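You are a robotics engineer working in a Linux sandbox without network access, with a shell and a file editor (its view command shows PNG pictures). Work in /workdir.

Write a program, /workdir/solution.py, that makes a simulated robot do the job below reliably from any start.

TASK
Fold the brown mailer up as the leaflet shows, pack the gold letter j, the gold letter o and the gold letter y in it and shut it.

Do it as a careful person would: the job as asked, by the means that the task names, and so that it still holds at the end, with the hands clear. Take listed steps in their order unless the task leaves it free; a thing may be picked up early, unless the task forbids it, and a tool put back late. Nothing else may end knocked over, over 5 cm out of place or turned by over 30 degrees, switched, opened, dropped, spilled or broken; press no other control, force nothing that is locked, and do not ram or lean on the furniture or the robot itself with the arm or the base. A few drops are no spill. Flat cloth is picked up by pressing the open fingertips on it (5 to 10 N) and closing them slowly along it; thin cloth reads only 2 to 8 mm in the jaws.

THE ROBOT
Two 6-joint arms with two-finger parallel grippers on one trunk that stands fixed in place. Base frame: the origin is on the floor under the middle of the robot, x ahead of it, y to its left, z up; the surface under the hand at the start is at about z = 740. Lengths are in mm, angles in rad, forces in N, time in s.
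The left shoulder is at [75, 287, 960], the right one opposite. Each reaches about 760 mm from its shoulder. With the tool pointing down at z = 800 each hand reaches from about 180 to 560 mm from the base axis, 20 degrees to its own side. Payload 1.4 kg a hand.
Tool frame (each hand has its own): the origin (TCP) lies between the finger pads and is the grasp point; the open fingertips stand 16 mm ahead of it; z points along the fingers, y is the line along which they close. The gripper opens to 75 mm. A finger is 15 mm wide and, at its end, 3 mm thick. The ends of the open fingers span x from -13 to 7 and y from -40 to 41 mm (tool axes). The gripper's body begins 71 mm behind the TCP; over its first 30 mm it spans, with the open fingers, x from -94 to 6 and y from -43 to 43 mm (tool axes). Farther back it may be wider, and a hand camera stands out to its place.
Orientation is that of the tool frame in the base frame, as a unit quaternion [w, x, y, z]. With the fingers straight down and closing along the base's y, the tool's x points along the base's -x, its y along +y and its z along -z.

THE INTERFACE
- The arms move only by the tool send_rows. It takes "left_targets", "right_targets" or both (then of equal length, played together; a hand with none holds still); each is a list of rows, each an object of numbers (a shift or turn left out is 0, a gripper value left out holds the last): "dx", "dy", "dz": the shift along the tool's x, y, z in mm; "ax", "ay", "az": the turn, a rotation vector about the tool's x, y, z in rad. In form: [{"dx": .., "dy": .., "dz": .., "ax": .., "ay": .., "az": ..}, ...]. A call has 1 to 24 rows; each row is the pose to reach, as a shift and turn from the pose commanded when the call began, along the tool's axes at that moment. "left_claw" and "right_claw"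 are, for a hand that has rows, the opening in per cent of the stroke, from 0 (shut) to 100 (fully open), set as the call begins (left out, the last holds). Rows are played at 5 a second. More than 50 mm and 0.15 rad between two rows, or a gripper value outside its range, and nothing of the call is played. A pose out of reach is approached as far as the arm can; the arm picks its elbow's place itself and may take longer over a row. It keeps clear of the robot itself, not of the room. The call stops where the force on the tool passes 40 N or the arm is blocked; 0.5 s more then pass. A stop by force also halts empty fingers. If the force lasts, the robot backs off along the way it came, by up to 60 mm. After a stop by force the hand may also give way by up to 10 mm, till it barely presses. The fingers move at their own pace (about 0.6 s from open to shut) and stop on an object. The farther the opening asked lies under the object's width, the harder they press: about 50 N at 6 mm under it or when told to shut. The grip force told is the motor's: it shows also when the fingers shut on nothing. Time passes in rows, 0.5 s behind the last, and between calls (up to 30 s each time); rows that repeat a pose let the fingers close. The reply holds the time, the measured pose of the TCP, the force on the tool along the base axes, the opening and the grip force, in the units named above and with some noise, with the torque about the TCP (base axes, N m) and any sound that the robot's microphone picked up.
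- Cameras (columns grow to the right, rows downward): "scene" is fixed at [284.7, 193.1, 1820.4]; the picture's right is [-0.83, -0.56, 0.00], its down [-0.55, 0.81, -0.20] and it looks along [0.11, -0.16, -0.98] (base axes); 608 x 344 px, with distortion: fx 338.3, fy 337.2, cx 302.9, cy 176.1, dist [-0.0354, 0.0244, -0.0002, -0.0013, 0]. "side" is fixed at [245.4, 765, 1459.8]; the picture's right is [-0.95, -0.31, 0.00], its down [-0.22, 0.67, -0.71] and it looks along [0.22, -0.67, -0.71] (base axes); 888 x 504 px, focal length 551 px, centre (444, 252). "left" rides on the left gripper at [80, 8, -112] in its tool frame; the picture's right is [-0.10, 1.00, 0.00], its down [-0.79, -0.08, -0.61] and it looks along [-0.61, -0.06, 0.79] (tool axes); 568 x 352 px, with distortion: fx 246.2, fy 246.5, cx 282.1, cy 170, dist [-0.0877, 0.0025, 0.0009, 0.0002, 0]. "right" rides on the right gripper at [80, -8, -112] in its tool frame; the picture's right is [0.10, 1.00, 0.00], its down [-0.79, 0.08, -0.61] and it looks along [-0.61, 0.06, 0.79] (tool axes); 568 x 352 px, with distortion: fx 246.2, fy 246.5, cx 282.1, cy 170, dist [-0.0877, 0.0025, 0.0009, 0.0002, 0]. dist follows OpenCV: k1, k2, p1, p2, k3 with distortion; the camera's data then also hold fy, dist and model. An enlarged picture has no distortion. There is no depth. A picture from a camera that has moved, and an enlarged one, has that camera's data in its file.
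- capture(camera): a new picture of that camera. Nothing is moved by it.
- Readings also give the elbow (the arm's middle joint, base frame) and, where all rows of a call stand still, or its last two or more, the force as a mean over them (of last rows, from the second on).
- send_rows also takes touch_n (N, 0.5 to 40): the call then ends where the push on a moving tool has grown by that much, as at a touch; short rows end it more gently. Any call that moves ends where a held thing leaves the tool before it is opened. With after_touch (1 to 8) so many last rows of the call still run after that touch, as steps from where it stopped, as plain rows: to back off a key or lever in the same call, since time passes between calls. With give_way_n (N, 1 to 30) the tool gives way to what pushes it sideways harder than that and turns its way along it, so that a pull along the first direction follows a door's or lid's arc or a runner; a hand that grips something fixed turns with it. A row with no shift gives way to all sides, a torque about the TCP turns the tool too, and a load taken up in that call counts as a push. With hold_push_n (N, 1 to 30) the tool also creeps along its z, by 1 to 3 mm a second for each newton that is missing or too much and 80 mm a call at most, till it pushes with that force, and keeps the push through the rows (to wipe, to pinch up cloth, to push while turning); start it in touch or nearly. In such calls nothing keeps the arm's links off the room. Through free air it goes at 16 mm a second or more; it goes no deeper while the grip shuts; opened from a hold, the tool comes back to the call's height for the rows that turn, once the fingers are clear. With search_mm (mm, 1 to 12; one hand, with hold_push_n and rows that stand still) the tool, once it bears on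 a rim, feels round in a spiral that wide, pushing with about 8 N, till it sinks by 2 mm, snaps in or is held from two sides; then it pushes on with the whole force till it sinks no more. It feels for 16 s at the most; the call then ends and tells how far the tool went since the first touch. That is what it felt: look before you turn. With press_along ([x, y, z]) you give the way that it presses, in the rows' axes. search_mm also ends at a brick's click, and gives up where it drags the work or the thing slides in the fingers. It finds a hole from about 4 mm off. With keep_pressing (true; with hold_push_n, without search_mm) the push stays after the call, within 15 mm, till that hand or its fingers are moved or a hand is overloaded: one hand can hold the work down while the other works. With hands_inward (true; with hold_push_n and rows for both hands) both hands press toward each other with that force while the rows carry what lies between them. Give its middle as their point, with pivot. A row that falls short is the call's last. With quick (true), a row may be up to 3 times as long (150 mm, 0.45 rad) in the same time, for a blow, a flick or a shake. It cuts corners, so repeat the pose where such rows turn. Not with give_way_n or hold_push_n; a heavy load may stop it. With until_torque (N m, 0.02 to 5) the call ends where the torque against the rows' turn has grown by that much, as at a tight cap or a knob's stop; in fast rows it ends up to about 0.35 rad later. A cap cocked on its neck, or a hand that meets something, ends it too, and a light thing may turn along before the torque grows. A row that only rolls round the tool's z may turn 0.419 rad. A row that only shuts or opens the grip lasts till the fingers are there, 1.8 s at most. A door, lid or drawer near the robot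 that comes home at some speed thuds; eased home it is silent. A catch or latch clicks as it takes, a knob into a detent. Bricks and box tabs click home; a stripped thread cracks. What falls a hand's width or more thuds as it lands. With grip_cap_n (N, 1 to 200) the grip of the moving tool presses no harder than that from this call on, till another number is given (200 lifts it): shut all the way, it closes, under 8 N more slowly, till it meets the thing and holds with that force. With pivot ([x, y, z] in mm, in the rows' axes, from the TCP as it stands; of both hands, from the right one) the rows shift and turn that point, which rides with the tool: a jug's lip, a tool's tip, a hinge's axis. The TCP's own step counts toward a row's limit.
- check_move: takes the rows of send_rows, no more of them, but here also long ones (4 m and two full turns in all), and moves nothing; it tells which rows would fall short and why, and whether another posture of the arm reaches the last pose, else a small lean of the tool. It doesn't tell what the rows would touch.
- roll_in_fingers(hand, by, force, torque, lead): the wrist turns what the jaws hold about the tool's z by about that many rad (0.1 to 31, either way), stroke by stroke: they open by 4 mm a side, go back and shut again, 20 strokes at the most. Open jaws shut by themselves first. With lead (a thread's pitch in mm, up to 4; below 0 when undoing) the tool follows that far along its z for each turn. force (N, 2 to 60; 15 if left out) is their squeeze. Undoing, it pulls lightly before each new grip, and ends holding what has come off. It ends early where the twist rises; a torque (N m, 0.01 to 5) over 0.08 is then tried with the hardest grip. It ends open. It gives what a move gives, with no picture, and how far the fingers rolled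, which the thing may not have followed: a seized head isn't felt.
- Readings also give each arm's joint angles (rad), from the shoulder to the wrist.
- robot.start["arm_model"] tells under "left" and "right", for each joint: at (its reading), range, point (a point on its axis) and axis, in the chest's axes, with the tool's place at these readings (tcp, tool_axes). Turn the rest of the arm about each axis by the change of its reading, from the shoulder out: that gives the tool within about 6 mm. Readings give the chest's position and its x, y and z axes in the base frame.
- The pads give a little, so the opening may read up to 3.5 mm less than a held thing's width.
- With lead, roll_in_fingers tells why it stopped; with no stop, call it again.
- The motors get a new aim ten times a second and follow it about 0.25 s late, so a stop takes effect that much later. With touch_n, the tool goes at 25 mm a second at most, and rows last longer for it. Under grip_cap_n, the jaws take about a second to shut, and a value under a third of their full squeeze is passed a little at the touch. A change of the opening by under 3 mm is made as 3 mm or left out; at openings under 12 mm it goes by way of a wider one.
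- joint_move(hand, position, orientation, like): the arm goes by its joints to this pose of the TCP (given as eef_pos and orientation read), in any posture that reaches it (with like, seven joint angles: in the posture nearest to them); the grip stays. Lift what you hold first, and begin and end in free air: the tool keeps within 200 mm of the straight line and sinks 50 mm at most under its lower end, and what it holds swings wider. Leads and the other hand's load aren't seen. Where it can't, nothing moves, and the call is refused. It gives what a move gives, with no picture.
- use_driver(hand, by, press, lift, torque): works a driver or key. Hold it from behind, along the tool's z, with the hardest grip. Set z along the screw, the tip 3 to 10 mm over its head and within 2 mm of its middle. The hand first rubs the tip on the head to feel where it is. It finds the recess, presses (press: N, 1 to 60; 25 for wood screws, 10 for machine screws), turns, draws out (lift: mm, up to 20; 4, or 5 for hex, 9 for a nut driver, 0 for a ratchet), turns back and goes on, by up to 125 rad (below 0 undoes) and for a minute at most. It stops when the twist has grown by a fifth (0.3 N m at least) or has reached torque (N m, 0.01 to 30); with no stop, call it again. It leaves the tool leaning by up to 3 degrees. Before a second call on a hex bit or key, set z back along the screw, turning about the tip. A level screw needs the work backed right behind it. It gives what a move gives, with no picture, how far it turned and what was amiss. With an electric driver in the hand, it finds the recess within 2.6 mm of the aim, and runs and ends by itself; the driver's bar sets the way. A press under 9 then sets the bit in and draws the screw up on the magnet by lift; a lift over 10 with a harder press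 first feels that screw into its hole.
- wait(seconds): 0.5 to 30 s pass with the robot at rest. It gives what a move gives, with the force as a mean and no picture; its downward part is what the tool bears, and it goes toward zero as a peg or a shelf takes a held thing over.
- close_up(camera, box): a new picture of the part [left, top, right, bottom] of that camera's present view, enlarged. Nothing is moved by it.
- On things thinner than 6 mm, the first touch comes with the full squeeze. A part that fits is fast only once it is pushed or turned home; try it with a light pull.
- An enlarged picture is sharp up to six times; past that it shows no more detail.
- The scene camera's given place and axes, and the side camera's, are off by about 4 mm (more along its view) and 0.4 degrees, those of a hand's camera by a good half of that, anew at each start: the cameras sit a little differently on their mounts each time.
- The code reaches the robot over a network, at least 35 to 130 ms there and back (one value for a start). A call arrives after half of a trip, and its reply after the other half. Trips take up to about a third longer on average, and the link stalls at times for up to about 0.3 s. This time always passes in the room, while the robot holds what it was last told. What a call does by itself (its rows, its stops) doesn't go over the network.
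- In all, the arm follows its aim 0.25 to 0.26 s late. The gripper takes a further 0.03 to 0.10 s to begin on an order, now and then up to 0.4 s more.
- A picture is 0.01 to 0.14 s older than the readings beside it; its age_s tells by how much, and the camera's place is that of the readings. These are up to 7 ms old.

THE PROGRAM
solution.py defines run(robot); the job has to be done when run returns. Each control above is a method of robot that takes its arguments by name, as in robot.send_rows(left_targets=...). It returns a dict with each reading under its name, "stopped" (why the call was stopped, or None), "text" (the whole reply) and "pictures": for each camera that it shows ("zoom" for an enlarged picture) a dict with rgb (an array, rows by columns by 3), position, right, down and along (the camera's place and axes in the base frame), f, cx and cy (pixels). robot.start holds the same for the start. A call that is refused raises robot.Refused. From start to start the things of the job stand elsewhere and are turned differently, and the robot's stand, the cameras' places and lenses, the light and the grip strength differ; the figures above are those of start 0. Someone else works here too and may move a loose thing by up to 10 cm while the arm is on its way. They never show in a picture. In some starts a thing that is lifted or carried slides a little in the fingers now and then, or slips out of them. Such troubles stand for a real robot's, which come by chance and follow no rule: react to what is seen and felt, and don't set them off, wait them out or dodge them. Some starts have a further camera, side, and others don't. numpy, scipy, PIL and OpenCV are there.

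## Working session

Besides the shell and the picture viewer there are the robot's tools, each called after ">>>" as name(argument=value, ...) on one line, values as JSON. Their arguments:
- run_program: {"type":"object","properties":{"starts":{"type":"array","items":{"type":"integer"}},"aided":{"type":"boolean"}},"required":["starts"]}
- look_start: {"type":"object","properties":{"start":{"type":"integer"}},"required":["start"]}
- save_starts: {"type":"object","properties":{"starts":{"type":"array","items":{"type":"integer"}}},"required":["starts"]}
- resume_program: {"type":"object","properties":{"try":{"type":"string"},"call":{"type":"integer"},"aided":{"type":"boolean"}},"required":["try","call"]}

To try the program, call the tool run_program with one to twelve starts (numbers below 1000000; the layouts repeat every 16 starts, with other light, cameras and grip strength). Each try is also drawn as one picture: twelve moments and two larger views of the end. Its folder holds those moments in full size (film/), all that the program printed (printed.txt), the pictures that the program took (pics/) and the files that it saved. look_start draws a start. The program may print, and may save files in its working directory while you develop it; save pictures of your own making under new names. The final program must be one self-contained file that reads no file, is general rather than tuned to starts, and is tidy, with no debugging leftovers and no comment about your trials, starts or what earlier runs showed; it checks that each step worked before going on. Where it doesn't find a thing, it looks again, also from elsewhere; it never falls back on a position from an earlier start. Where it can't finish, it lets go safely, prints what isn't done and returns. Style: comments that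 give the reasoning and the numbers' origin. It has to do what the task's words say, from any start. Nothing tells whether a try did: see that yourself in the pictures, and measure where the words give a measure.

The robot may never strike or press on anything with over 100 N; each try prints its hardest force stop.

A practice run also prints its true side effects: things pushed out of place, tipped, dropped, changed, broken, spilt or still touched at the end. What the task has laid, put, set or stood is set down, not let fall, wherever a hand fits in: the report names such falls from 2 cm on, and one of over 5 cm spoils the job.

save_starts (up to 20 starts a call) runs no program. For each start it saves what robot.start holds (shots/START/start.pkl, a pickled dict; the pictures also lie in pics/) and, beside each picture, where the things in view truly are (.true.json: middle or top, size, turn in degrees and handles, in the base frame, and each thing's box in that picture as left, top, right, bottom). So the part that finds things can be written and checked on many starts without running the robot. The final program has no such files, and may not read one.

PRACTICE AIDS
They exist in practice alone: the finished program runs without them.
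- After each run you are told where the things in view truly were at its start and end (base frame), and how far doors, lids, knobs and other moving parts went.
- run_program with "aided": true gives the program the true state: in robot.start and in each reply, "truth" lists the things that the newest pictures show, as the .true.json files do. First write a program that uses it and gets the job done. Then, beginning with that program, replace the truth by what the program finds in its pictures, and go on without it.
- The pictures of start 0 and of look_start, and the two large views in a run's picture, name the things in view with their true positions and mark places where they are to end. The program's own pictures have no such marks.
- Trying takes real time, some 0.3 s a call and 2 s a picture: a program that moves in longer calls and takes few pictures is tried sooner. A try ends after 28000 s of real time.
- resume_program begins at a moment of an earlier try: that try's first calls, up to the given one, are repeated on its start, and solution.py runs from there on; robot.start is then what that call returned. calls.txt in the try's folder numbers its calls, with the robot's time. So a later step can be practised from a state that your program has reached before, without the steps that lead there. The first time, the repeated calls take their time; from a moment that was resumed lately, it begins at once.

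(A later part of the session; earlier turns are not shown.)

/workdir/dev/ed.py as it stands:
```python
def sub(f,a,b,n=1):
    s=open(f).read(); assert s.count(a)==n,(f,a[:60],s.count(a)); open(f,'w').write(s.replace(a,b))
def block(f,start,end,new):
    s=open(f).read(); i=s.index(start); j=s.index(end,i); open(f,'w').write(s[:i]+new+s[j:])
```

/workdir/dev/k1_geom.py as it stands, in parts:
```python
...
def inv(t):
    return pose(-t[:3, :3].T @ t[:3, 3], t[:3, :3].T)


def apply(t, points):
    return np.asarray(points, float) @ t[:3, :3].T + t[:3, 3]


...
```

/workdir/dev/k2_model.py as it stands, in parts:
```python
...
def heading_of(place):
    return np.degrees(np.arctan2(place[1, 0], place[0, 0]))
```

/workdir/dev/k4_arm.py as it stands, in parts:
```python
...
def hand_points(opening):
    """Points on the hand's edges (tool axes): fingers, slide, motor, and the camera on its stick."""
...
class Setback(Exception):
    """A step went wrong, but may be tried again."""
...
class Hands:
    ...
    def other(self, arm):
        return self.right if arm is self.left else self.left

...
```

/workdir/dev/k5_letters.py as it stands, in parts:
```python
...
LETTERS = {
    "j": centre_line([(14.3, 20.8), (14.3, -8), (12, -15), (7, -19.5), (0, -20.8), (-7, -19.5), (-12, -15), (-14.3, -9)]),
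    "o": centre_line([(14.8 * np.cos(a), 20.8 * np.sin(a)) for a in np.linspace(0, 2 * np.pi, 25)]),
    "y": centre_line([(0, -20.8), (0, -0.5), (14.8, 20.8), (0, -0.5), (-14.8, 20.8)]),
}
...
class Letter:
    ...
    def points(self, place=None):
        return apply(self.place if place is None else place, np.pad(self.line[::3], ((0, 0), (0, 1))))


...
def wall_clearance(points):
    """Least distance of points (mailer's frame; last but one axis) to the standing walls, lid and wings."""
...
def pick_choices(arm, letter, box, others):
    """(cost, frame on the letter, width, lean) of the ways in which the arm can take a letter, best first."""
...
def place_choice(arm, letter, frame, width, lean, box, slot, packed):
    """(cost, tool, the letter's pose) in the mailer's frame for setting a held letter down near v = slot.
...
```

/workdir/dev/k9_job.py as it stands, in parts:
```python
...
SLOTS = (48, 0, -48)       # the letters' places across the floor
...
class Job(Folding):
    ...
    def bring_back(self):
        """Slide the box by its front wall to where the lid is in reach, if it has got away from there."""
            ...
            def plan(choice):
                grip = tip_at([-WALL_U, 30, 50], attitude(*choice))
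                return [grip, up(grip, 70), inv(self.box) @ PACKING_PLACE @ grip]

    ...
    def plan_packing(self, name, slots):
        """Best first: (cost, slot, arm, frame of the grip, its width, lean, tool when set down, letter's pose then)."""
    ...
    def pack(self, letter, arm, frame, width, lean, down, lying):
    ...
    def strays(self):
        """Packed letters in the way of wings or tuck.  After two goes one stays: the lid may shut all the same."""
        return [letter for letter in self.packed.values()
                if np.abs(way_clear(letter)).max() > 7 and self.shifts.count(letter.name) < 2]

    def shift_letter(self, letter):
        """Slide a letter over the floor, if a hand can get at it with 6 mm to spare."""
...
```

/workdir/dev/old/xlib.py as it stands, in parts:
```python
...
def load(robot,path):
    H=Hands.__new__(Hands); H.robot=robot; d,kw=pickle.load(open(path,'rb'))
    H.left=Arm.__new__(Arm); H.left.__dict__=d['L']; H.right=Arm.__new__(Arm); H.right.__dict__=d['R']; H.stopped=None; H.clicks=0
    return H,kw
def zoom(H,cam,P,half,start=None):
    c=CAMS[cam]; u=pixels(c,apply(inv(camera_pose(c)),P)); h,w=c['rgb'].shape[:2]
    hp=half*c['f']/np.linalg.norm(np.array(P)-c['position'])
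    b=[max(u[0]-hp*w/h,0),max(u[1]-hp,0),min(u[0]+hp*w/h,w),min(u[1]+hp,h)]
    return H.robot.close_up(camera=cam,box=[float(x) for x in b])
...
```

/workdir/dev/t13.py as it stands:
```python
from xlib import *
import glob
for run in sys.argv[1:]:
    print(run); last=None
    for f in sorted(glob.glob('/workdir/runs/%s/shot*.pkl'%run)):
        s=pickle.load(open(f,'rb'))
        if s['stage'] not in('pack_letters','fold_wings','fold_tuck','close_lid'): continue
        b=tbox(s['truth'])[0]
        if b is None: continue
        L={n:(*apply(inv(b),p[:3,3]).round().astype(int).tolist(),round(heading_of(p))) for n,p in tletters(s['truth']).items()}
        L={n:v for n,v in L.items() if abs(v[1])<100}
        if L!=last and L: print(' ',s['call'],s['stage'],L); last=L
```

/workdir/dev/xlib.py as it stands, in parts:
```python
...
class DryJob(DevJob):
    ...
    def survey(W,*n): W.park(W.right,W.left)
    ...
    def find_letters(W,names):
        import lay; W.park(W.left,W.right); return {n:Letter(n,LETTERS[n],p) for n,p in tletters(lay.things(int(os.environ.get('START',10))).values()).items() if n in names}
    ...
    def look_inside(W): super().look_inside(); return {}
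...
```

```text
truly, at the start (base frame, mm): brown mailer middle [342.0, 130.0, 741.0], turned -72.0 degrees; gold letter j middle [621.0, -192.0, 757.0], turned -88.0 degrees; brown mailer inside top [345.0, 132.0, 743.0], turned -72.0 degrees; gold letter o middle [533.0, -194.0, 757.0], turned -88.0 degrees; gold letter y middle [445.0, -197.0, 757.0], turned -88.0 degrees; brown mailer front wall middle [248.0, 100.0, 741.0], turned to 0.0 degrees (shut 90.0, open 0.0); brown mailer left front ear middle [211.0, 217.0, 741.0], turned to -0.0 degrees (shut 90.0, open 0.0); brown mailer right front ear middle [286.0, -16.0, 741.0], turned to -0.0 degrees (shut 90.0, open 0.0); brown mailer left outer wall middle [300.0, 260.0, 741.0], turned to 0.0 degrees (shut 90.0, open 0.0); brown mailer right outer wall middle [383.0, 1.0, 741.0], turned to 0.0 degrees (shut 90.0, open 0.0); brown mailer back wall middle [436.0, 161.0, 741.0], turned to -0.0 degrees (shut 90.0, open 0.0); brown mailer left wall top middle [288.0, 299.0, 741.0], turned to 0.0 degrees (shut 90.0, open 0.0); brown mailer right wall top middle [396.0, -38.0, 741.0], turned to 0.0 degrees (shut 90.0, open 0.0); brown mailer left back ear middle [397.0, 277.0, 741.0], turned to 0.0 degrees (shut 90.0, open 0.0); brown mailer right back ear middle [472.0, 43.0, 741.0], turned to 0.0 degrees (shut 90.0, open 0.0); brown mailer left inner wall middle [275.0, 337.0, 741.0], turned to 0.0 degrees (shut 90.0, open 0.0)
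truly, at the end (base frame, mm): brown mailer middle [387.0, 135.0, 741.0], turned -90.0 degrees; gold letter j middle [388.0, 95.0, 751.0], turned -82.0 degrees; brown mailer inside top [391.0, 135.0, 743.0], turned -90.0 degrees; gold letter o middle [369.0, 189.0, 751.0], turned -74.0 degrees; gold letter y middle [398.0, 136.0, 751.0], turned -1.0 degrees; brown mailer left wall top middle [387.0, 230.0, 817.0], turned to 89.3 degrees (shut 90.0, open 0.0); brown mailer left front ear middle [353.0, 230.0, 778.0], turned to 89.6 degrees (shut 90.0, open 0.0); brown mailer left outer wall middle [387.0, 234.0, 779.0], turned to 89.6 degrees (shut 90.0, open 0.0); brown mailer left inner wall middle [387.0, 227.0, 780.0], turned to 90.1 degrees (shut 90.0, open 0.0); brown mailer left lid wing middle [388.0, 221.0, 786.0], turned to 92.6 degrees (shut 90.0, open 0.0); brown mailer left back ear middle [420.0, 230.0, 777.0], turned to 89.6 degrees (shut 90.0, open 0.0)
truly, parts that move: brown mailer front wall turns from 90 (shut) to 0 (open) degrees: 0 at the start, 0 to 92.2 on the way, 89.3 at the end; brown mailer left front ear turns from 90 (shut) to 0 (open) degrees: -0 at the start, -0 to 172 on the way, 89.6 at the end; brown mailer right front ear turns from 90 (shut) to 0 (open) degrees: -0 at the start, -0 to 172 on the way, 89.6 at the end; brown mailer left outer wall turns from 90 (shut) to 0 (open) degrees: 0 at the start, -0.1 to 91.3 on the way, 89.6 at the end; brown mailer right outer wall turns from 90 (shut) to 0 (open) degrees: 0 at the start, -0.1 to 90.4 on the way, 89.7 at the end; brown mailer back wall turns from 90 (shut) to 0 (open) degrees: -0 at the start, -0.3 to 91 on the way, 91 at the end; brown mailer left wall top turns from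 90 (shut) to 0 (open) degrees: 0 at the start, -0.3 to 98.1 on the way, 89.3 at the end; brown mailer right wall top turns from 90 (shut) to 0 (open) degrees: 0 at the start, -0.7 to 98.1 on the way, 93.5 at the end
DONE 564 1070.0

start 172: the program ran to its end; ended at 1038 s after 550 calls; force stops 1, the hardest at 40 N; side effects: none; picture: runs/060_start172/film.png
truly, at the start (base frame, mm): brown mailer middle [412.0, 170.0, 741.0], turned -68.0 degrees; gold letter j middle [549.0, -147.0, 757.0], turned -92.0 degrees; brown mailer inside top [416.0, 171.0, 743.0], turned -68.0 degrees; gold letter o middle [462.0, -144.0, 757.0], turned -92.0 degrees; gold letter y middle [374.0, -140.0, 757.0], turned -92.0 degrees; brown mailer front wall middle [321.0, 132.0, 741.0], turned to 0.0 degrees (shut 90.0, open 0.0); brown mailer left front ear middle [275.0, 246.0, 741.0], turned to -0.0 degrees (shut 90.0, open 0.0); brown mailer left outer wall middle [360.0, 296.0, 741.0], turned to 0.0 degrees (shut 90.0, open 0.0); brown mailer left wall top middle [345.0, 333.0, 741.0], turned to 0.0 degrees (shut 90.0, open 0.0); brown mailer back wall middle [504.0, 208.0, 741.0], turned to -0.0 degrees (shut 90.0, open 0.0); brown mailer right front ear middle [369.0, 19.0, 741.0], turned to -0.0 degrees (shut 90.0, open 0.0); brown mailer left back ear middle [456.0, 320.0, 741.0], turned to 0.0 degrees (shut 90.0, open 0.0); brown mailer right outer wall middle [464.0, 44.0, 741.0], turned to 0.0 degrees (shut 90.0, open 0.0); brown mailer left inner wall middle [329.0, 370.0, 741.0], turned to 0.0 degrees (shut 90.0, open 0.0); brown mailer right back ear middle [549.0, 94.0, 741.0], turned to 0.0 degrees (shut 90.0, open 0.0); brown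 mailer right wall top middle [480.0, 6.0, 741.0], turned to 0.0 degrees (shut 90.0, open 0.0)
truly, at the end (base frame, mm): brown mailer middle [381.0, 151.0, 741.0], turned -90.0 degrees; gold letter j middle [389.0, 104.0, 751.0], turned -86.0 degrees; brown mailer inside top [385.0, 151.0, 743.0], turned -90.0 degrees; gold letter o middle [366.0, 200.0, 751.0], turned -77.0 degrees; gold letter y middle [396.0, 145.0, 751.0], turned 1.0 degrees; brown mailer left wall top middle [381.0, 246.0, 817.0], turned to 87.9 degrees (shut 90.0, open 0.0); brown mailer left front ear middle [347.0, 246.0, 778.0], turned to 89.6 degrees (shut 90.0, open 0.0); brown mailer left outer wall middle [381.0, 249.0, 779.0], turned to 89.6 degrees (shut 90.0, open 0.0); brown mailer left inner wall middle [381.0, 242.0, 780.0], turned to 91.6 degrees (shut 90.0, open 0.0); brown mailer left lid wing middle [383.0, 236.0, 786.0], turned to 93.7 degrees (shut 90.0, open 0.0); brown mailer left back ear middle [415.0, 246.0, 777.0], turned to 89.6 degrees (shut 90.0, open 0.0)
truly, parts that move: brown mailer front wall turns from 90 (shut) to 0 (open) degrees: 0 at the start, -0.1 to 92.2 on the way, 89.3 at the end; brown mailer left front ear turns from 90 (shut) to 0 (open) degrees: -0 at the start, -0 to 172 on the way, 89.6 at the end; brown mailer left outer wall turns from 90 (shut) to 0 (open) degrees: 0 at the start, -0.1 to 92.5 on the way, 89.6 at the end; brown mailer left wall top turns from 90 (shut) to 0 (open) degrees: 0 at the start, -0.9 to 99 on the way, 87.9 at the end; brown mailer back wall turns from 90 (shut) to 0 (open) degrees: -0 at the start, -0.1 to 91 on the way, 91 at the end; brown mailer right front ear turns from 90 (shut) to 0 (open) degrees: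 -0 at the start, -0 to 172 on the way, 89.6 at the end; brown mailer left back ear turns from 90 (shut) to 0 (open) degrees: 0 at the start, 0 to 172 on the way, 89.6 at the end; brown mailer right outer wall turns from 90 (shut) to 0 (open) degrees: 0 at the start, -0.1 to 90.4 on the way, 89.7 at the end
DONE 550 1038.1

start 173: the program ran to its end; ended at 1204 s after 665 calls; force stops 2, the hardest at 40 N; side effects: none; picture: runs/060_start173/film.png
truly, at the start (base frame, mm): brown mailer middle [376.0, 173.0, 741.0], turned -105.0 degrees; gold letter j middle [461.0, -167.0, 757.0], turned 72.0 degrees; brown mailer inside top [379.0, 172.0, 743.0], turned -105.0 degrees; gold letter o middle [544.0, -194.0, 757.0], turned 72.0 degrees; gold letter y middle [628.0, -222.0, 757.0], turned 72.0 degrees; brown mailer front wall middle [280.0, 198.0, 741.0], turned to 0.0 degrees (shut 90.0, open 0.0); brown mailer right front ear middle [250.0, 80.0, 741.0], turned to -0.0 degrees (shut 90.0, open 0.0); brown mailer right outer wall middle [341.0, 42.0, 741.0], turned to 0.0 degrees (shut 90.0, open 0.0); brown mailer right wall top middle [330.0, 2.0, 741.0], turned to 0.0 degrees (shut 90.0, open 0.0); brown mailer back wall middle [471.0, 148.0, 741.0], turned to -0.0 degrees (shut 90.0, open 0.0); brown mailer right back ear middle [438.0, 29.0, 741.0], turned to 0.0 degrees (shut 90.0, open 0.0); brown mailer right inner wall middle [320.0, -37.0, 741.0], turned to 0.0 degrees (shut 90.0, open 0.0); brown mailer left front ear middle [313.0, 317.0, 741.0], turned to -0.0 degrees (shut 90.0, open 0.0); brown mailer left outer wall middle [410.0, 304.0, 741.0], turned to 0.0 degrees (shut 90.0, open 0.0); brown mailer left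 back ear middle [501.0, 266.0, 741.0], turned to 0.0 degrees (shut 90.0, open 0.0); brown mailer left wall top middle [421.0, 344.0, 741.0], turned to 0.0 degrees (shut 90.0, open 0.0)
truly, at the end (base frame, mm): brown mailer middle [377.0, 135.0, 741.0], turned -89.0 degrees; brown mailer inside top [381.0, 135.0, 743.0], turned -89.0 degrees; gold letter o middle [362.0, 185.0, 751.0], turned 91.0 degrees; gold letter y middle [362.0, 87.0, 751.0], turned 93.0 degrees; brown mailer left wall top middle [375.0, 230.0, 817.0], turned to 86.7 degrees (shut 90.0, open 0.0); brown mailer left front ear middle [341.0, 229.0, 778.0], turned to 89.6 degrees (shut 90.0, open 0.0); brown mailer left outer wall middle [375.0, 233.0, 779.0], turned to 89.6 degrees (shut 90.0, open 0.0); brown mailer left inner wall middle [375.0, 226.0, 780.0], turned to 92.8 degrees (shut 90.0, open 0.0); brown mailer left lid wing middle [377.0, 221.0, 786.0], turned to 92.1 degrees (shut 90.0, open 0.0); brown mailer left back ear middle [408.0, 231.0, 777.0], turned to 89.6 degrees (shut 90.0, open 0.0)
truly, parts that move: brown mailer front wall turns from 90 (shut) to 0 (open) degrees: 0 at the start, 0 to 92.2 on the way, 89.3 at the end; brown mailer right front ear turns from 90 (shut) to 0 (open) degrees: -0 at the start, -0 to 172 on the way, 89.6 at the end; brown mailer right outer wall turns from 90 (shut) to 0 (open) degrees: 0 at the start, -0.1 to 90.4 on the way, 89.7 at the end; brown mailer right wall top turns from 90 (shut) to 0 (open) degrees: 0 at the start, -3.1 to 97.8 on the way, 93.3 at the end; brown mailer back wall turns from 90 (shut) to 0 (open) degrees: -0 at the start, -0.1 to 91 on the way, 91 at the end; brown mailer right back ear turns from 90 (shut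) to 0 (open) degrees: 0 at the start, 0 to 171.4 on the way, 89.6 at the end; brown mailer right inner wall turns from 90 (shut) to 0 (open) degrees: 0 at the start, 0 to 110.1 on the way, 86.2 at the end; brown mailer left front ear turns from 90 (shut) to 0 (open) degrees: -0 at the start, -0 to 172 on the way, 89.6 at the end
DONE 665 1204.0
```

```bash
cd /workdir/dev; mkdir -p old/060; cp k*.py xlib.py old/060/; for r in ../runs/060_*; do echo "== $r"; grep -E "retreat|STOPPED|leant|angles|shift|wing over| off " $r/log.txt | grep -v "helper off" | sed -E 's/ [lr] \[[^]]*\] F \[[^]]*\] w [0-9.]+//' | cut -c1-150; done
```

```text
== ../runs/060_start149
455 !! retreat Setback('the letter y is not in the fingers') ['pack_letters', 'pack', 'check_grip', 'expect'] box[379. 148.  -0.] t0 Rbe=90 Ro=90 Ri=8
514 wing over [-9.  3. -8.] box[379. 149.  -0.] t1 Rw=172 Lid=1
538 wing over [-10.   1. -13.] box[379. 148.  -0.] t1 Lw=172 Lid=0
550 angles [92, 92] [92, 92] 1.00 101 Lw=93
592 off box[387. 148.  -1.] t0 Lid=91 Tk=88
599 angles [90] [90] 0.95 220 
== ../runs/060_start159
507 wing over [-9.  4. -9.] box[379. 143.   1.] t1 Rw=168 Lid=1
532 wing over [-10.   1. -13.] box[378. 144.   1.] t1 Lw=172 Lid=1
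545 angles [92, 88] [92, 89] 1.00 105 Lw=93
586 off box[372. 143.   1.] t0 Lid=91 Tk=88
593 angles [90] [90] 0.96 224 
== ../runs/060_start160
495 wing over [-10.   4.  -9.] box[383. 149.   1.] t1 Rw=170 Lid=1
520 wing over [-10.   1. -13.] box[382. 149.   1.] t0 Lw=170 Lid=1
533 angles [90, 92] [91, 91] 1.00 102 Lw=92
573 off box[374. 151.   1.] t0 Lid=91 Tk=88
580 angles [90] [90] 0.95 225 
== ../runs/060_start161
476 wing over [ -9.   4. -10.] box[380. 148.  -2.] t1 Rw=171 Lid=1
501 wing over [ -9.   1. -12.] box[381. 148.  -1.] t1 Lw=172 Lid=1
514 angles [92, 92] [93, 91] 0.99 97 Lw=93
555 off box[381. 147.  -2.] t0 Lid=91 Tk=88
562 angles [66] [90] 0.78 237 
== ../runs/060_start162
467 wing over [-9.  4. -8.] box[381. 144.  -1.] t1 Rw=168 Lid=1
492 wing over [ -9.   1. -12.] box[381. 144.  -1.] t1 Lw=172 Lid=1
505 angles [90, 92] [92, 89] 1.00 99 Lw=93
545 off box[377. 142.  -1.] t0 Lid=91 Tk=88
552 angles [90] [90] 0.95 215 
== ../runs/060_start163
542 wing over [ -9.   3. -10.] box[378. 147.  -1.] t1 Rw=170 Lid=1
567 wing over [ -8.  -0. -10.] box[377. 146.  -1.] t1 Lw=172 Lid=1
580 angles [92, 90] [92, 89] 0.97 109 Lw=93
621 off box[375. 144.  -1.] t0 Lid=91 Tk=88
628 angles [90] [90] 0.94 227 
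== ../runs/060_start167
570 wing over [-9.  4. -7.] box[376. 139.  -1.] t1 Rw=168 Lid=1
594 wing over [-10.   1. -12.] box[377. 138.  -1.] t0 Lw=172 Lid=0
606 angles [90, 90] [92, 89] 0.99 102 Lw=92
645 off box[373. 134.  -1.] t0 Lid=91 Tk=88
652 angles [90] [90] 0.93 213 
== ../runs/060_start168
462 shift grip [ 8. -1.  0.] 
494 wing over [ -9.   3. -10.] box[381. 148.  -1.] t1 Rw=171 Lid=2
519 wing over [ -9.  -2. -11.] box[381. 148.  -0.] t1 Lw=172 Lid=1
532 angles [92, 92] [93, 90] 0.93 131 Lw=93
573 off box[380. 149.  -0.] t0 Lid=91 Tk=88
580 angles [90] [90] 0.96 222 
== ../runs/060_start169
486 wing over [-10.   4.  -9.] box[380. 143.   1.] t1 Rw=167 Lid=1
510 wing over [-10.   0. -14.] box[378. 141.   1.] t0 Lw=171 Lid=0
522 angles [92, 90] [92, 88] 1.00 99 Lw=92
562 off box[371. 140.   2.] t0 Lid=91 Tk=88
569 angles [90] [90] 0.96 233 
== ../runs/060_start171
482 wing over [-10.   4.  -9.] box[381. 142.  -1.] t1 Rw=166 Lid=2
506 wing over [-10.   0. -13.] box[380. 141.  -1.] t0 Lw=172 Lid=1
518 angles [92, 88] [92, 89] 0.97 122 Lw=93
557 off box[378. 141.  -0.] t0 Lid=91 Tk=88
564 angles [90] [90] 0.93 231 
== ../runs/060_start172
467 wing over [-10.   4.  -9.] box[380. 144.  -0.] t1 Rw=170 Lid=2
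491 wing over [ -8.   0. -12.] box[382. 144.  -0.] t1 Lw=172 Lid=1
503 angles [92, 90] [93, 89] 0.93 131 Lw=94
543 off box[373. 148.   1.] t0 Lid=91 Tk=88
550 angles [76] [90] 0.77 237 
== ../runs/060_start173
547 shift grip [9. 0. 0.] 
579 wing over [-10.   4. -11.] box[381. 146.   1.] t1 Rw=171 Lid=1
604 wing over [-10.  -0. -12.] box[380. 145.   2.] t1 Lw=172 Lid=1
617 angles [92, 92] [92, 91] 0.97 116 Lw=92
658 off box[376. 146.   1.] t0 Lid=91 Tk=88
665 angles [90] [90] 0.95 226 
```

```bash
cd /workdir/dev; python3 t13.py 060_start161 | cut -c1-130; grep -E "plan|  at|inside|down" ../runs/060_start161/log.txt | cut -c1-220; grep -B12 -A3 "retreat" ../runs/060_start149/log.txt | cut -c1-200
```

```text
060_start161
  410 pack_letters {'j': (17, 0, 105, 47)}
  420 pack_letters {'j': (20, 11, 3, 48)}
  428 pack_letters {'j': (20, 11, 3, 48), 'o': (-8, 45, 115, 91)}
  437 pack_letters {'j': (21, 13, 3, 49), 'o': (-6, 52, 12, 88)}
  445 pack_letters {'j': (21, 13, 3, 49), 'o': (-6, 52, 12, 88), 'y': (-13, -46, 109, 88)}
  453 pack_letters {'j': (21, 13, 3, 49), 'o': (-7, 52, 12, 88), 'y': (-15, -49, 3, 88)}
  486 fold_wings {'j': (21, 12, 3, 49), 'o': (-7, 52, 12, 88), 'y': (-15, -50, 3, 88)}
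  491 fold_wings {'j': (21, 12, 3, 49), 'o': (-7, 51, 12, 88), 'y': (-15, -50, 3, 88)}
  509 fold_wings {'j': (21, 12, 3, 50), 'o': (-7, 52, 12, 88), 'y': (-16, -48, 3, 88)}
  531 fold_tuck {'j': (21, 12, 3, 50), 'o': (-7, 52, 12, 88), 'y': (-15, -50, 9, 90)}
  557 close_lid {'j': (22, 12, 3, 49), 'o': (-8, 53, 12, 88), 'y': (-12, -50, 9, 90)}
396 plan j 4.7 slot 0 w27 lean 33 r [-192. -688.  245.] F [-0.  1. -0.] w 26.6 
396   at [26. -1.  0.] wall 14 axis [37.  0.] l [-220.  393.  245.] F [-0. -2. -2.] w 25.9 
414 down j r [ 19. -15.   9.] F [ 2. -0.  2.] w 11.1 
416 plan o 2.0 slot 48 w45 lean 15 r [ 18. -16. 103.] F [-0. -1. -0.] w 37.4 
416   at [ -5.  48. -90.] wall 11 axis [22. 15.] r [ 18. -16. 103.] F [-0. -1. -0.] w 37.4 
432 down o r [-6. 50. 21.] F [0. 1. 1.] w 27.0 
434 plan y 2.9 slot -48 w15 lean 40 r [ -8.  46. 111.] F [-2. -0. -1.] w 55.1 
434   at [-13. -48.  90.] wall 9 axis [30. -8.] r [ -8.  46. 111.] F [-2. -0. -1.] w 55.1 
449 down y r [  9. -47.   9.] F [-0. -0.  1.] w 9.2 
458 inside y 0.91 [-16. -50.  90.] e[ 0. -2.  0.] j 0.85 [21. 12. 48.] e[ 1. -2. -3.] o 0.77 [ -9.  54. -72.] e[  -2.    1. -162.] {'j': [20.0, 14.0, 3.0], 'o': [-7.0, 53.0, 12.0], 'y': [-16.0, -48.0, 3.0]}
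420 grip j r [-144. -306.   11.] F [-0. -1.  2.] w 9.0 
427 down j r [ 12. -15.   9.] F [0. 0. 1.] w 9.0 
429 plan o 3.2 slot 48 w51 lean 25 r [ 12. -18. 104.] F [3. 5. 1.] w 25.2 
429   at [ -16.   48. -135.] wall 10 axis [17. 23.] r [ 12. -18. 104.] F [3. 5. 1.] w 25.2 
433 seen b 0.82 [ 339. -169.  -90.] e[   2.    0. -181.] 
438 grip o r [ -37. -318.   13.] F [ 0. -1.  3.] w 37.4 
445 down o r [-17.  45.  19.] F [-0. -0.  2.] w 32.0 
447 plan y 2.2 slot -48 w15 lean 25 r [-19.  43. 110.] F [-0. -1. -1.] w 61.2 
447   at [-13. -48.  90.] wall 10 axis [31. -7.] r [-19.  43. 110.] F [-0. -1. -1.] w 61.2 
447  travel tight {'room': 6, 'a': 12, 'b': 91, 'tried': 36}
450 seen b 0.95 [ 427. -170.   90.] e[ 2. -2. -1.] 
455 grip y r [  71. -318.   12.] F [ 1. -0.  1.] w 0.0 
455 !! retreat Setback('the letter y is not in the fingers') ['pack_letters', 'pack', 'check_grip', 'expect'] box[379. 148.  -0.] t0 Rbe=90 Ro=90 Ri=86 Rt=94 Rfe=90 B=89 F=89
461 survey [380. 149.  -0.] 
466 inside o 0.91 [ -18.   49. -130.] e[   1.    0. -181.] j 0.91 [  28.   -1. -180.] e[   1.    0. -360.] {'j': [27.0, -1.0, 3.0], 'o': [-19.0, 49.0, 3.0], 'y': [-30.0, -318.0, 9.0]}
469 dark 0.96 l [-211.  390.  244.] F [-1. -1. -1.] w 74.9 
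```

```bash
cd /workdir; ls pics | head -40; ls runs | head -5
```

```text
all_scene.png
all_side.png
m.png
n.png
002_start0
003_start0
004_start15
004_start6
005_start10
```

```bash
cd /workdir/dev; cat > t16.py <<'E'
from xlib import *
import json
best=None
for s in range(16):
    st=pickle.load(open(f'/workdir/shots/{s}/start.pkl','rb'))
    print(s,list(st['pictures']))
E
python3 t16.py | head -3; ls ../runs/002_start0/pics ../runs/003_start0/pics | head -40
```

```text
0 ['scene', 'right', 'left', 'side']
1 ['scene', 'right', 'left', 'side']
2 ['scene', 'right', 'left', 'side']
../runs/002_start0/pics:
000_left.json
000_left.png
000_right.json
000_right.png
000_scene.json
000_scene.png
000_side.json
000_side.png
001_zoom.json
001_zoom.png
002_zoom.json
002_zoom.png
003_zoom.json
003_zoom.png
004_zoom.json
004_zoom.png
005_zoom.json
005_zoom.png
006_zoom.json
006_zoom.png
009_scene.json
009_scene.png
010_zoom.json
010_zoom.png
011_zoom.json
011_zoom.png

../runs/003_start0/pics:
000_left.json
000_left.png
000_right.json
000_right.png
000_scene.json
000_scene.png
000_side.json
000_side.png
005_zoom.json
005_zoom.png
007_zoom.json
```

```bash
cd /workdir; python3 -c "
import cv2,glob
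for f in sorted(glob.glob('runs/002_start0/pics/*zoom.png')): print(f,cv2.imread(f).shape)
"
```

```text
runs/002_start0/pics/001_zoom.png (504, 888, 3)
runs/002_start0/pics/002_zoom.png (504, 888, 3)
runs/002_start0/pics/003_zoom.png (504, 888, 3)
runs/002_start0/pics/004_zoom.png (504, 888, 3)
runs/002_start0/pics/005_zoom.png (504, 888, 3)
runs/002_start0/pics/006_zoom.png (504, 888, 3)
runs/002_start0/pics/010_zoom.png (346, 608, 3)
runs/002_start0/pics/011_zoom.png (346, 608, 3)
```

View /workdir/runs/002_start0/pics/001_zoom.png

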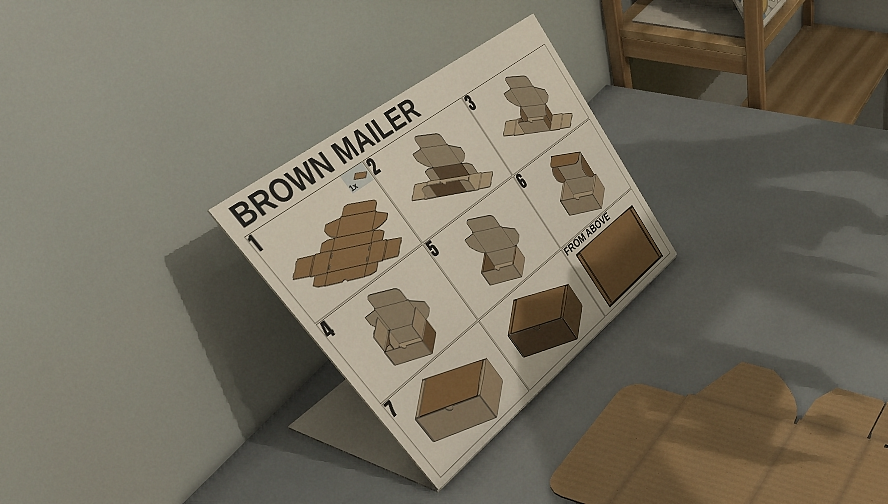

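```bash
cd /workdir; python3 -c "
import cv2,numpy as np
ims=[cv2.imread('runs/002_start0/pics/%03d_zoom.png'%k) for k in (2,3,4,5)]
cv2.imwrite('pics/m.png',cv2.resize(np.vstack([np.hstack(ims[:2]),np.hstack(ims[2:])]),None,fx=.8,fy=.8,interpolation=cv2.INTER_AREA))
"
```

```text
(no output)
```

View /workdir/pics/m.png

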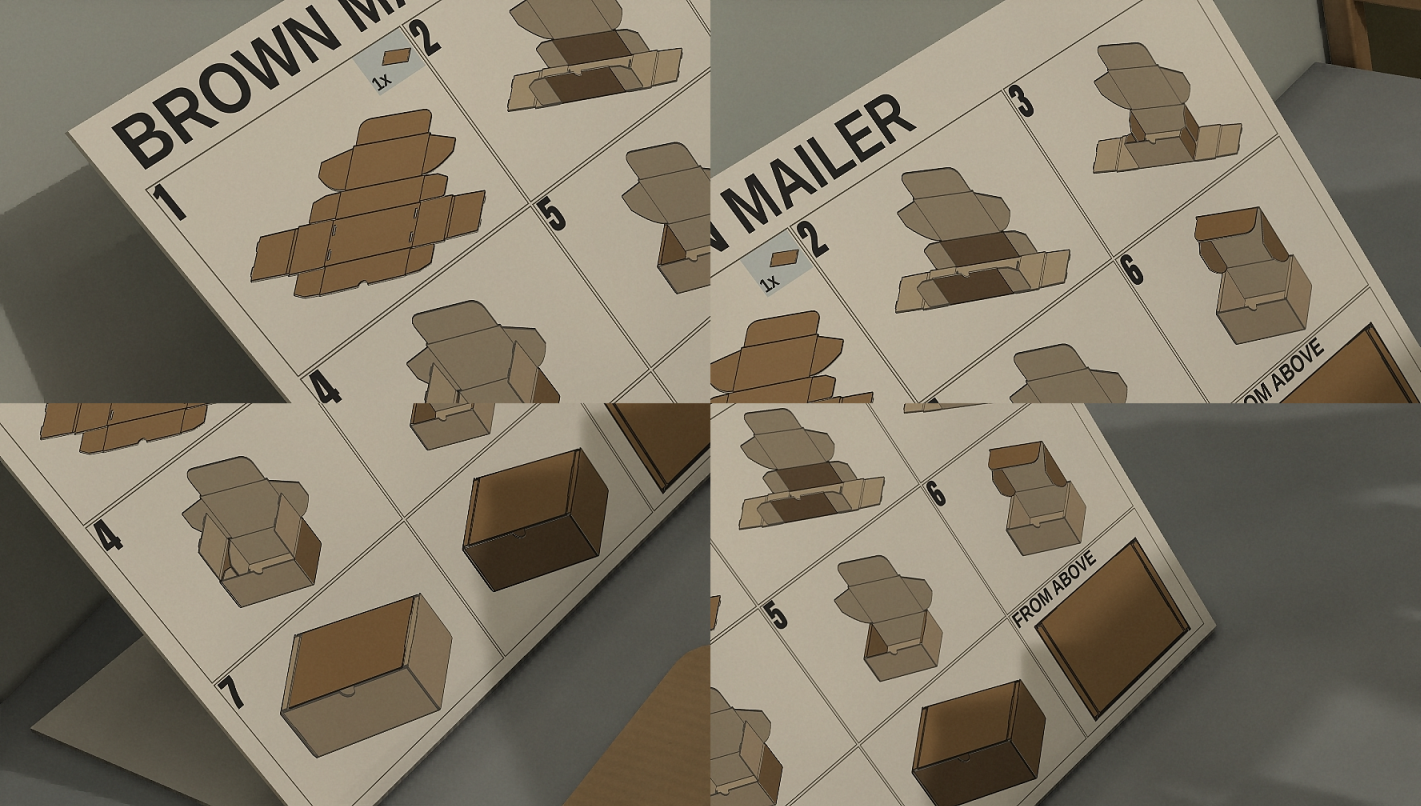

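```bash
cd /workdir/dev
cat > e5.py <<'E'
from ed import *
block('k9_job.py','    def plan_packing(self, name, slots):','    def pack(self, letter','''    def plan_packing(self, name, slot, packed):
        """The best way: (cost, arm, frame of the grip, its width, lean, tool when set down, the letter's pose then)."""
        letter = self.letters[name]
        others = [other.points() for other in self.letters.values() if other is not letter]
        best = (np.inf,)
        for arm in (self.right, self.left):      # the letters lie to the right; a cost of 10 is a poor way
            choices = pick_choices(arm, letter, self.box, others) if best[0] > 10 else []
            for cost, *grip in [c for c in choices if c[2] < 25][:3] + [c for c in choices if c[2] >= 25][:4]:
                if cost < best[0]:
                    price, *placing = place_choice(arm, letter, *grip, self.box, slot, packed)
                    best = min(best, (cost + price, arm, *grip, *placing), key=lambda plan: plan[0])
        return best

    def share_slots(self, names):
        """A slot for each letter, such that they are easiest to set down one after the other."""
        def total(slots):
            packed, costs = [other.points() for other in self.packed.values()], []
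            for name, slot in zip(names, slots):
                cost, *plan = self.plan_packing(name, slot, packed)
                costs.append(min(cost, 50))
                packed += [self.letters[name].points(plan[-1])] if plan else []
            self.note("slots %s %s" % (slots, np.round(costs, 1)))  # DEV
            return sum(costs)

        free = sorted(SLOTS, key=lambda v: -min((abs(v - p.place[1, 3]) for p in self.packed.values()), default=0))
        return min(itertools.permutations(free[:len(names)]), key=total)

    def pack_letters(self):
        self.bring_back()
        for letter in self.strays():
            self.shift_letter(letter)
        self.letters = self.find_letters([name for name in LETTERS if name not in self.packed])
        names = [name for name in LETTERS if name in self.letters]
        for name in names:
            self.packed.pop(name, None)
        for name, slot in zip(names, self.share_slots(names)):
            if name != names[0]:      # the one before may have turned in the fingers
                self.see_packed()
            cost, *plan = self.plan_packing(name, slot, [other.points() for other in self.packed.values()])
            if not plan:
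                raise Setback(f"no hand can take the letter {name}")
            self.note("plan %s %.1f slot %d w%d lean %d" % (name, cost, slot, plan[2], plan[3]), arm=plan[0])  # DEV
            self.note("  at %s wall %.0f axis %s" % (np.r_[plan[5][:2, 3], heading_of(plan[5])].round(), wall_clearance(apply(plan[4], hand_points(plan[2] + 10))), (plan[4][:2, 2] * 57).round()))  # DEV
            self.pack(self.letters[name], *plan)

''')
block('k9_job.py','    def letters_packed(self):','    def fold_wings','''    def see_packed(self):
        """Note where the letters in the mailer lie.  Gives how many are made out."""
        inside = self.look_inside()
        self.packed.update({name: Letter(name, seen.line, inv(self.box) @ seen.place) for name, seen in inside.items()})
        return len(inside)

    def letters_packed(self):
        """A letter that was set down inside, but is not made out there, must at least not be seen outside."""
        self.survey()
        if self.see_packed() < len(LETTERS):
            for name in self.find_letters([]):
                self.packed.pop(name, None)
        return len(self.packed) == len(LETTERS) and not self.strays()

''')
E
python3 e5.py; cat lay.py | head -30; cat t12.py | head -40; grep -h "inside" ../runs/060_*/log.txt | cut -c1-150
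```

```text
import json,glob,numpy as np
def things(s):
    T={}
    for f in sorted(glob.glob(f'/workdir/shots/{s}/pics/*.true.json')):
        for t in json.load(open(f))['things']: T.setdefault(t['name'],t)
    return T
if __name__=='__main__':
    print([n for n in things(0)])
    for s in range(16):
        T=things(s); print(s,' '.join('%s(%.0f,%.0f,%.0f)'%(n[-1],*T[n].get('centre',T[n].get('top'))[:2],T[n]['yaw']) for n in sorted(T) if 'letter ' in n), [ (n,np.round(T[n].get('centre',T[n].get('top'))[:2]).tolist(),T[n].get('yaw')) for n in T if 'letter ' not in n and 'mailer' not in n], len(glob.glob(f'shots/{s}/pics/*side.png')))
from k9_job import *
import pickle
np.set_printoptions(precision=2,suppress=True,linewidth=200)
st=pickle.load(open('/workdir/shots/10/start.pkl','rb'))
class R: start=st
W=Job(R); W.box=PACKING_PLACE
W.angles={**dict.fromkeys((*flap(1),*flap(-1),*EARS),90),'back':89,'front':89,('wing',1):89,('wing',-1):89}
a=W.left
for h,l,u,z in itertools.product((0,),(0,10,20),(-40,-70,-100),(200,230,260)):
    t=tip_at([u,0,z],attitude(h,l)); ph=Photo(st['pictures']['left'],W.box@t@a.mount,W.casts['left']); ph.hide(finger_parts(W.box@t,75))
    f,n,at,ac=rim_of(ph,W.box,W.angles)
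    names=[nm for nm in panel_poses({}) for _ in EDGES[nm][0]]
    P=np.concatenate(edge_points(W.box,W.angles),1)[f,n]; P2=np.concatenate(edge_points(W.box,{**W.angles,('wing',1):84,('wing',-1):84}),1)[f,n]
    d=((ph.pixels(P2)-ph.pixels(P))*ac).sum(1)
    print(h,l,u,z,'m %.2f'%a.margin(W.box@t),'clr %.0f'%W.clearance(a,t,75,np.zeros((0,3))),'cam',(W.box@t@a.mount)[:3,3].round(),len(n),[(sum(names[k]==w for k in n),round(np.sqrt(sum(x*x for x,k in zip(d,n) if names[k]==w)),1)) for w in WINGS])
for x in range(0,36,5):
    W.box=shifted(LEFT_WALL_PLACE,[x,0,0]); print(x,[round(a.margin(W.box@W.palm(a,1,-3,b,n))*150) for b,n in ((0,26),(14,26),(5,31),(-2,31))])
W.box=PACKING_PLACE
print([round(a.margin(W.box@W.palm(a,-1,h,b,n))*150) for h,b,n in ((90,0,0),(0,0,0),(-3,5,31),(-3,-2,31))], gap(W.palm(a,-1,-3,5,31),W.palm(a,-1,-3,5,0),0))
466 inside o 0.91 [ -18.   49. -130.] e[   1.    0. -181.] j 0.91 [  28.   -1. -180.] e[   1.    0. -360.] {'j': [27.0, -1.0, 3.0], 'o': [-19.0, 49.0,
496 inside y 0.93 [-15. -47.  90.] e[ 0. -1.  0.] j 0.93 [  33.    5. -180.] e[   0.   -1. -359.] o 0.91 [ -19.   49. -130.] e[   0.   -1. -181.] {'j'
489 inside j 0.87 [  7. -45. -88.] e[ 0.  0. -2.] y 0.86 [20.  2.  2.] e[ 2.  0. -2.] o 0.84 [-18.  49. 110.] e[  1.   1. 181.] {'j': [8.0, -45.0, 3.0
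476 inside o 0.93 [  25.    3. -106.] e[0. 1. 0.] y 0.93 [-14. -46.  92.] e[-1.  0. -1.] j 0.89 [ -9.  55. -94.] e[-1.  2. -2.] {'j': [-8.0, 53.0, 3.0
458 inside y 0.91 [-16. -50.  90.] e[ 0. -2.  0.] j 0.85 [21. 12. 48.] e[ 1. -2. -3.] o 0.77 [ -9.  54. -72.] e[  -2.    1. -162.] {'j': [20.0, 14.0, 
448 inside o 0.93 [-13.  53. -77.] e[ 0. -1.  0.] y 0.89 [14. -1.  1.] e[1. 0. 1.] j 0.88 [  8. -44. -85.] e[ 0. -1.  2.] {'j': [8.0, -43.0, 3.0], 'o'
523 inside j 0.88 [  4. -46. -86.] e[-1. -1.  1.] y 0.87 [14.  0. -2.] e[ 2. -1. -1.] o 0.86 [-17.  51. 108.] e[  2.   0. 180.] {'j': [5.0, -45.0, 3.0
552 inside y 0.91 [ -6. -47.  91.] e[0. 1. 0.] o 0.86 [ -8.  49. -99.] e[   2.    1. -175.] j 0.84 [ 28.   3. 179.] e[2. 0. 0.] {'j': [27.0, 3.0, 3.0]
453 inside o 0.94 [ -20.   51. -107.] e[  -2.    0. -181.] j 0.94 [  26.    3. -179.] e[  -1.    0. -359.] y 0.93 [-15. -47.  91.] e[-1.  0.  0.] {'j'
475 inside o 0.93 [ -13.   49. -101.] e[  -2.    1. -180.] y 0.93 [-16. -47.  91.] e[-1.  0.  0.] j 0.93 [  26.    4. -179.] e[  -2.    1. -359.] {'j'
467 inside o 0.91 [-15.  54. 106.] e[  0.   1. 179.] y 0.88 [13. -0.  4.] e[1. 1. 0.] j 0.86 [ 10. -45. -84.] e[0. 0. 2.] {'j': [10.0, -45.0, 3.0], 'o
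463 inside y 0.90 [13. -2. -1.] e[ 1. -2.  0.] j 0.90 [  1. -42. -83.] e[ 0. -2. -2.] o 0.87 [-18.  51. 107.] e[  0.  -2. 180.] {'j': [2.0, -40.0, 3.0
449 inside o 0.94 [-15.  49. -77.] e[ 0.  2. -1.] y 0.91 [15. -5.  1.] e[ 0.  0. -1.] j 0.90 [  7. -46. -87.] e[-2.  0. -2.] {'j': [9.0, -46.0, 3.0], 
538 inside y 0.92 [-15. -45.  91.] e[ 0. -1.  0.] j 0.91 [ 27.   1. 179.] e[ 1.  1. -2.] o 0.91 [ -21.   49. -107.] e[   1.    0. -182.] {'j': [27.0, 
560 inside o 0.93 [-13.  49. -91.] e[   1.    1. -181.] j 0.92 [ 27.   1. 179.] e[ 1.  1. -2.] y 0.92 [-16. -45.  91.] e[0. 0. 0.] {'j': [26.0, 0.0, 3
```

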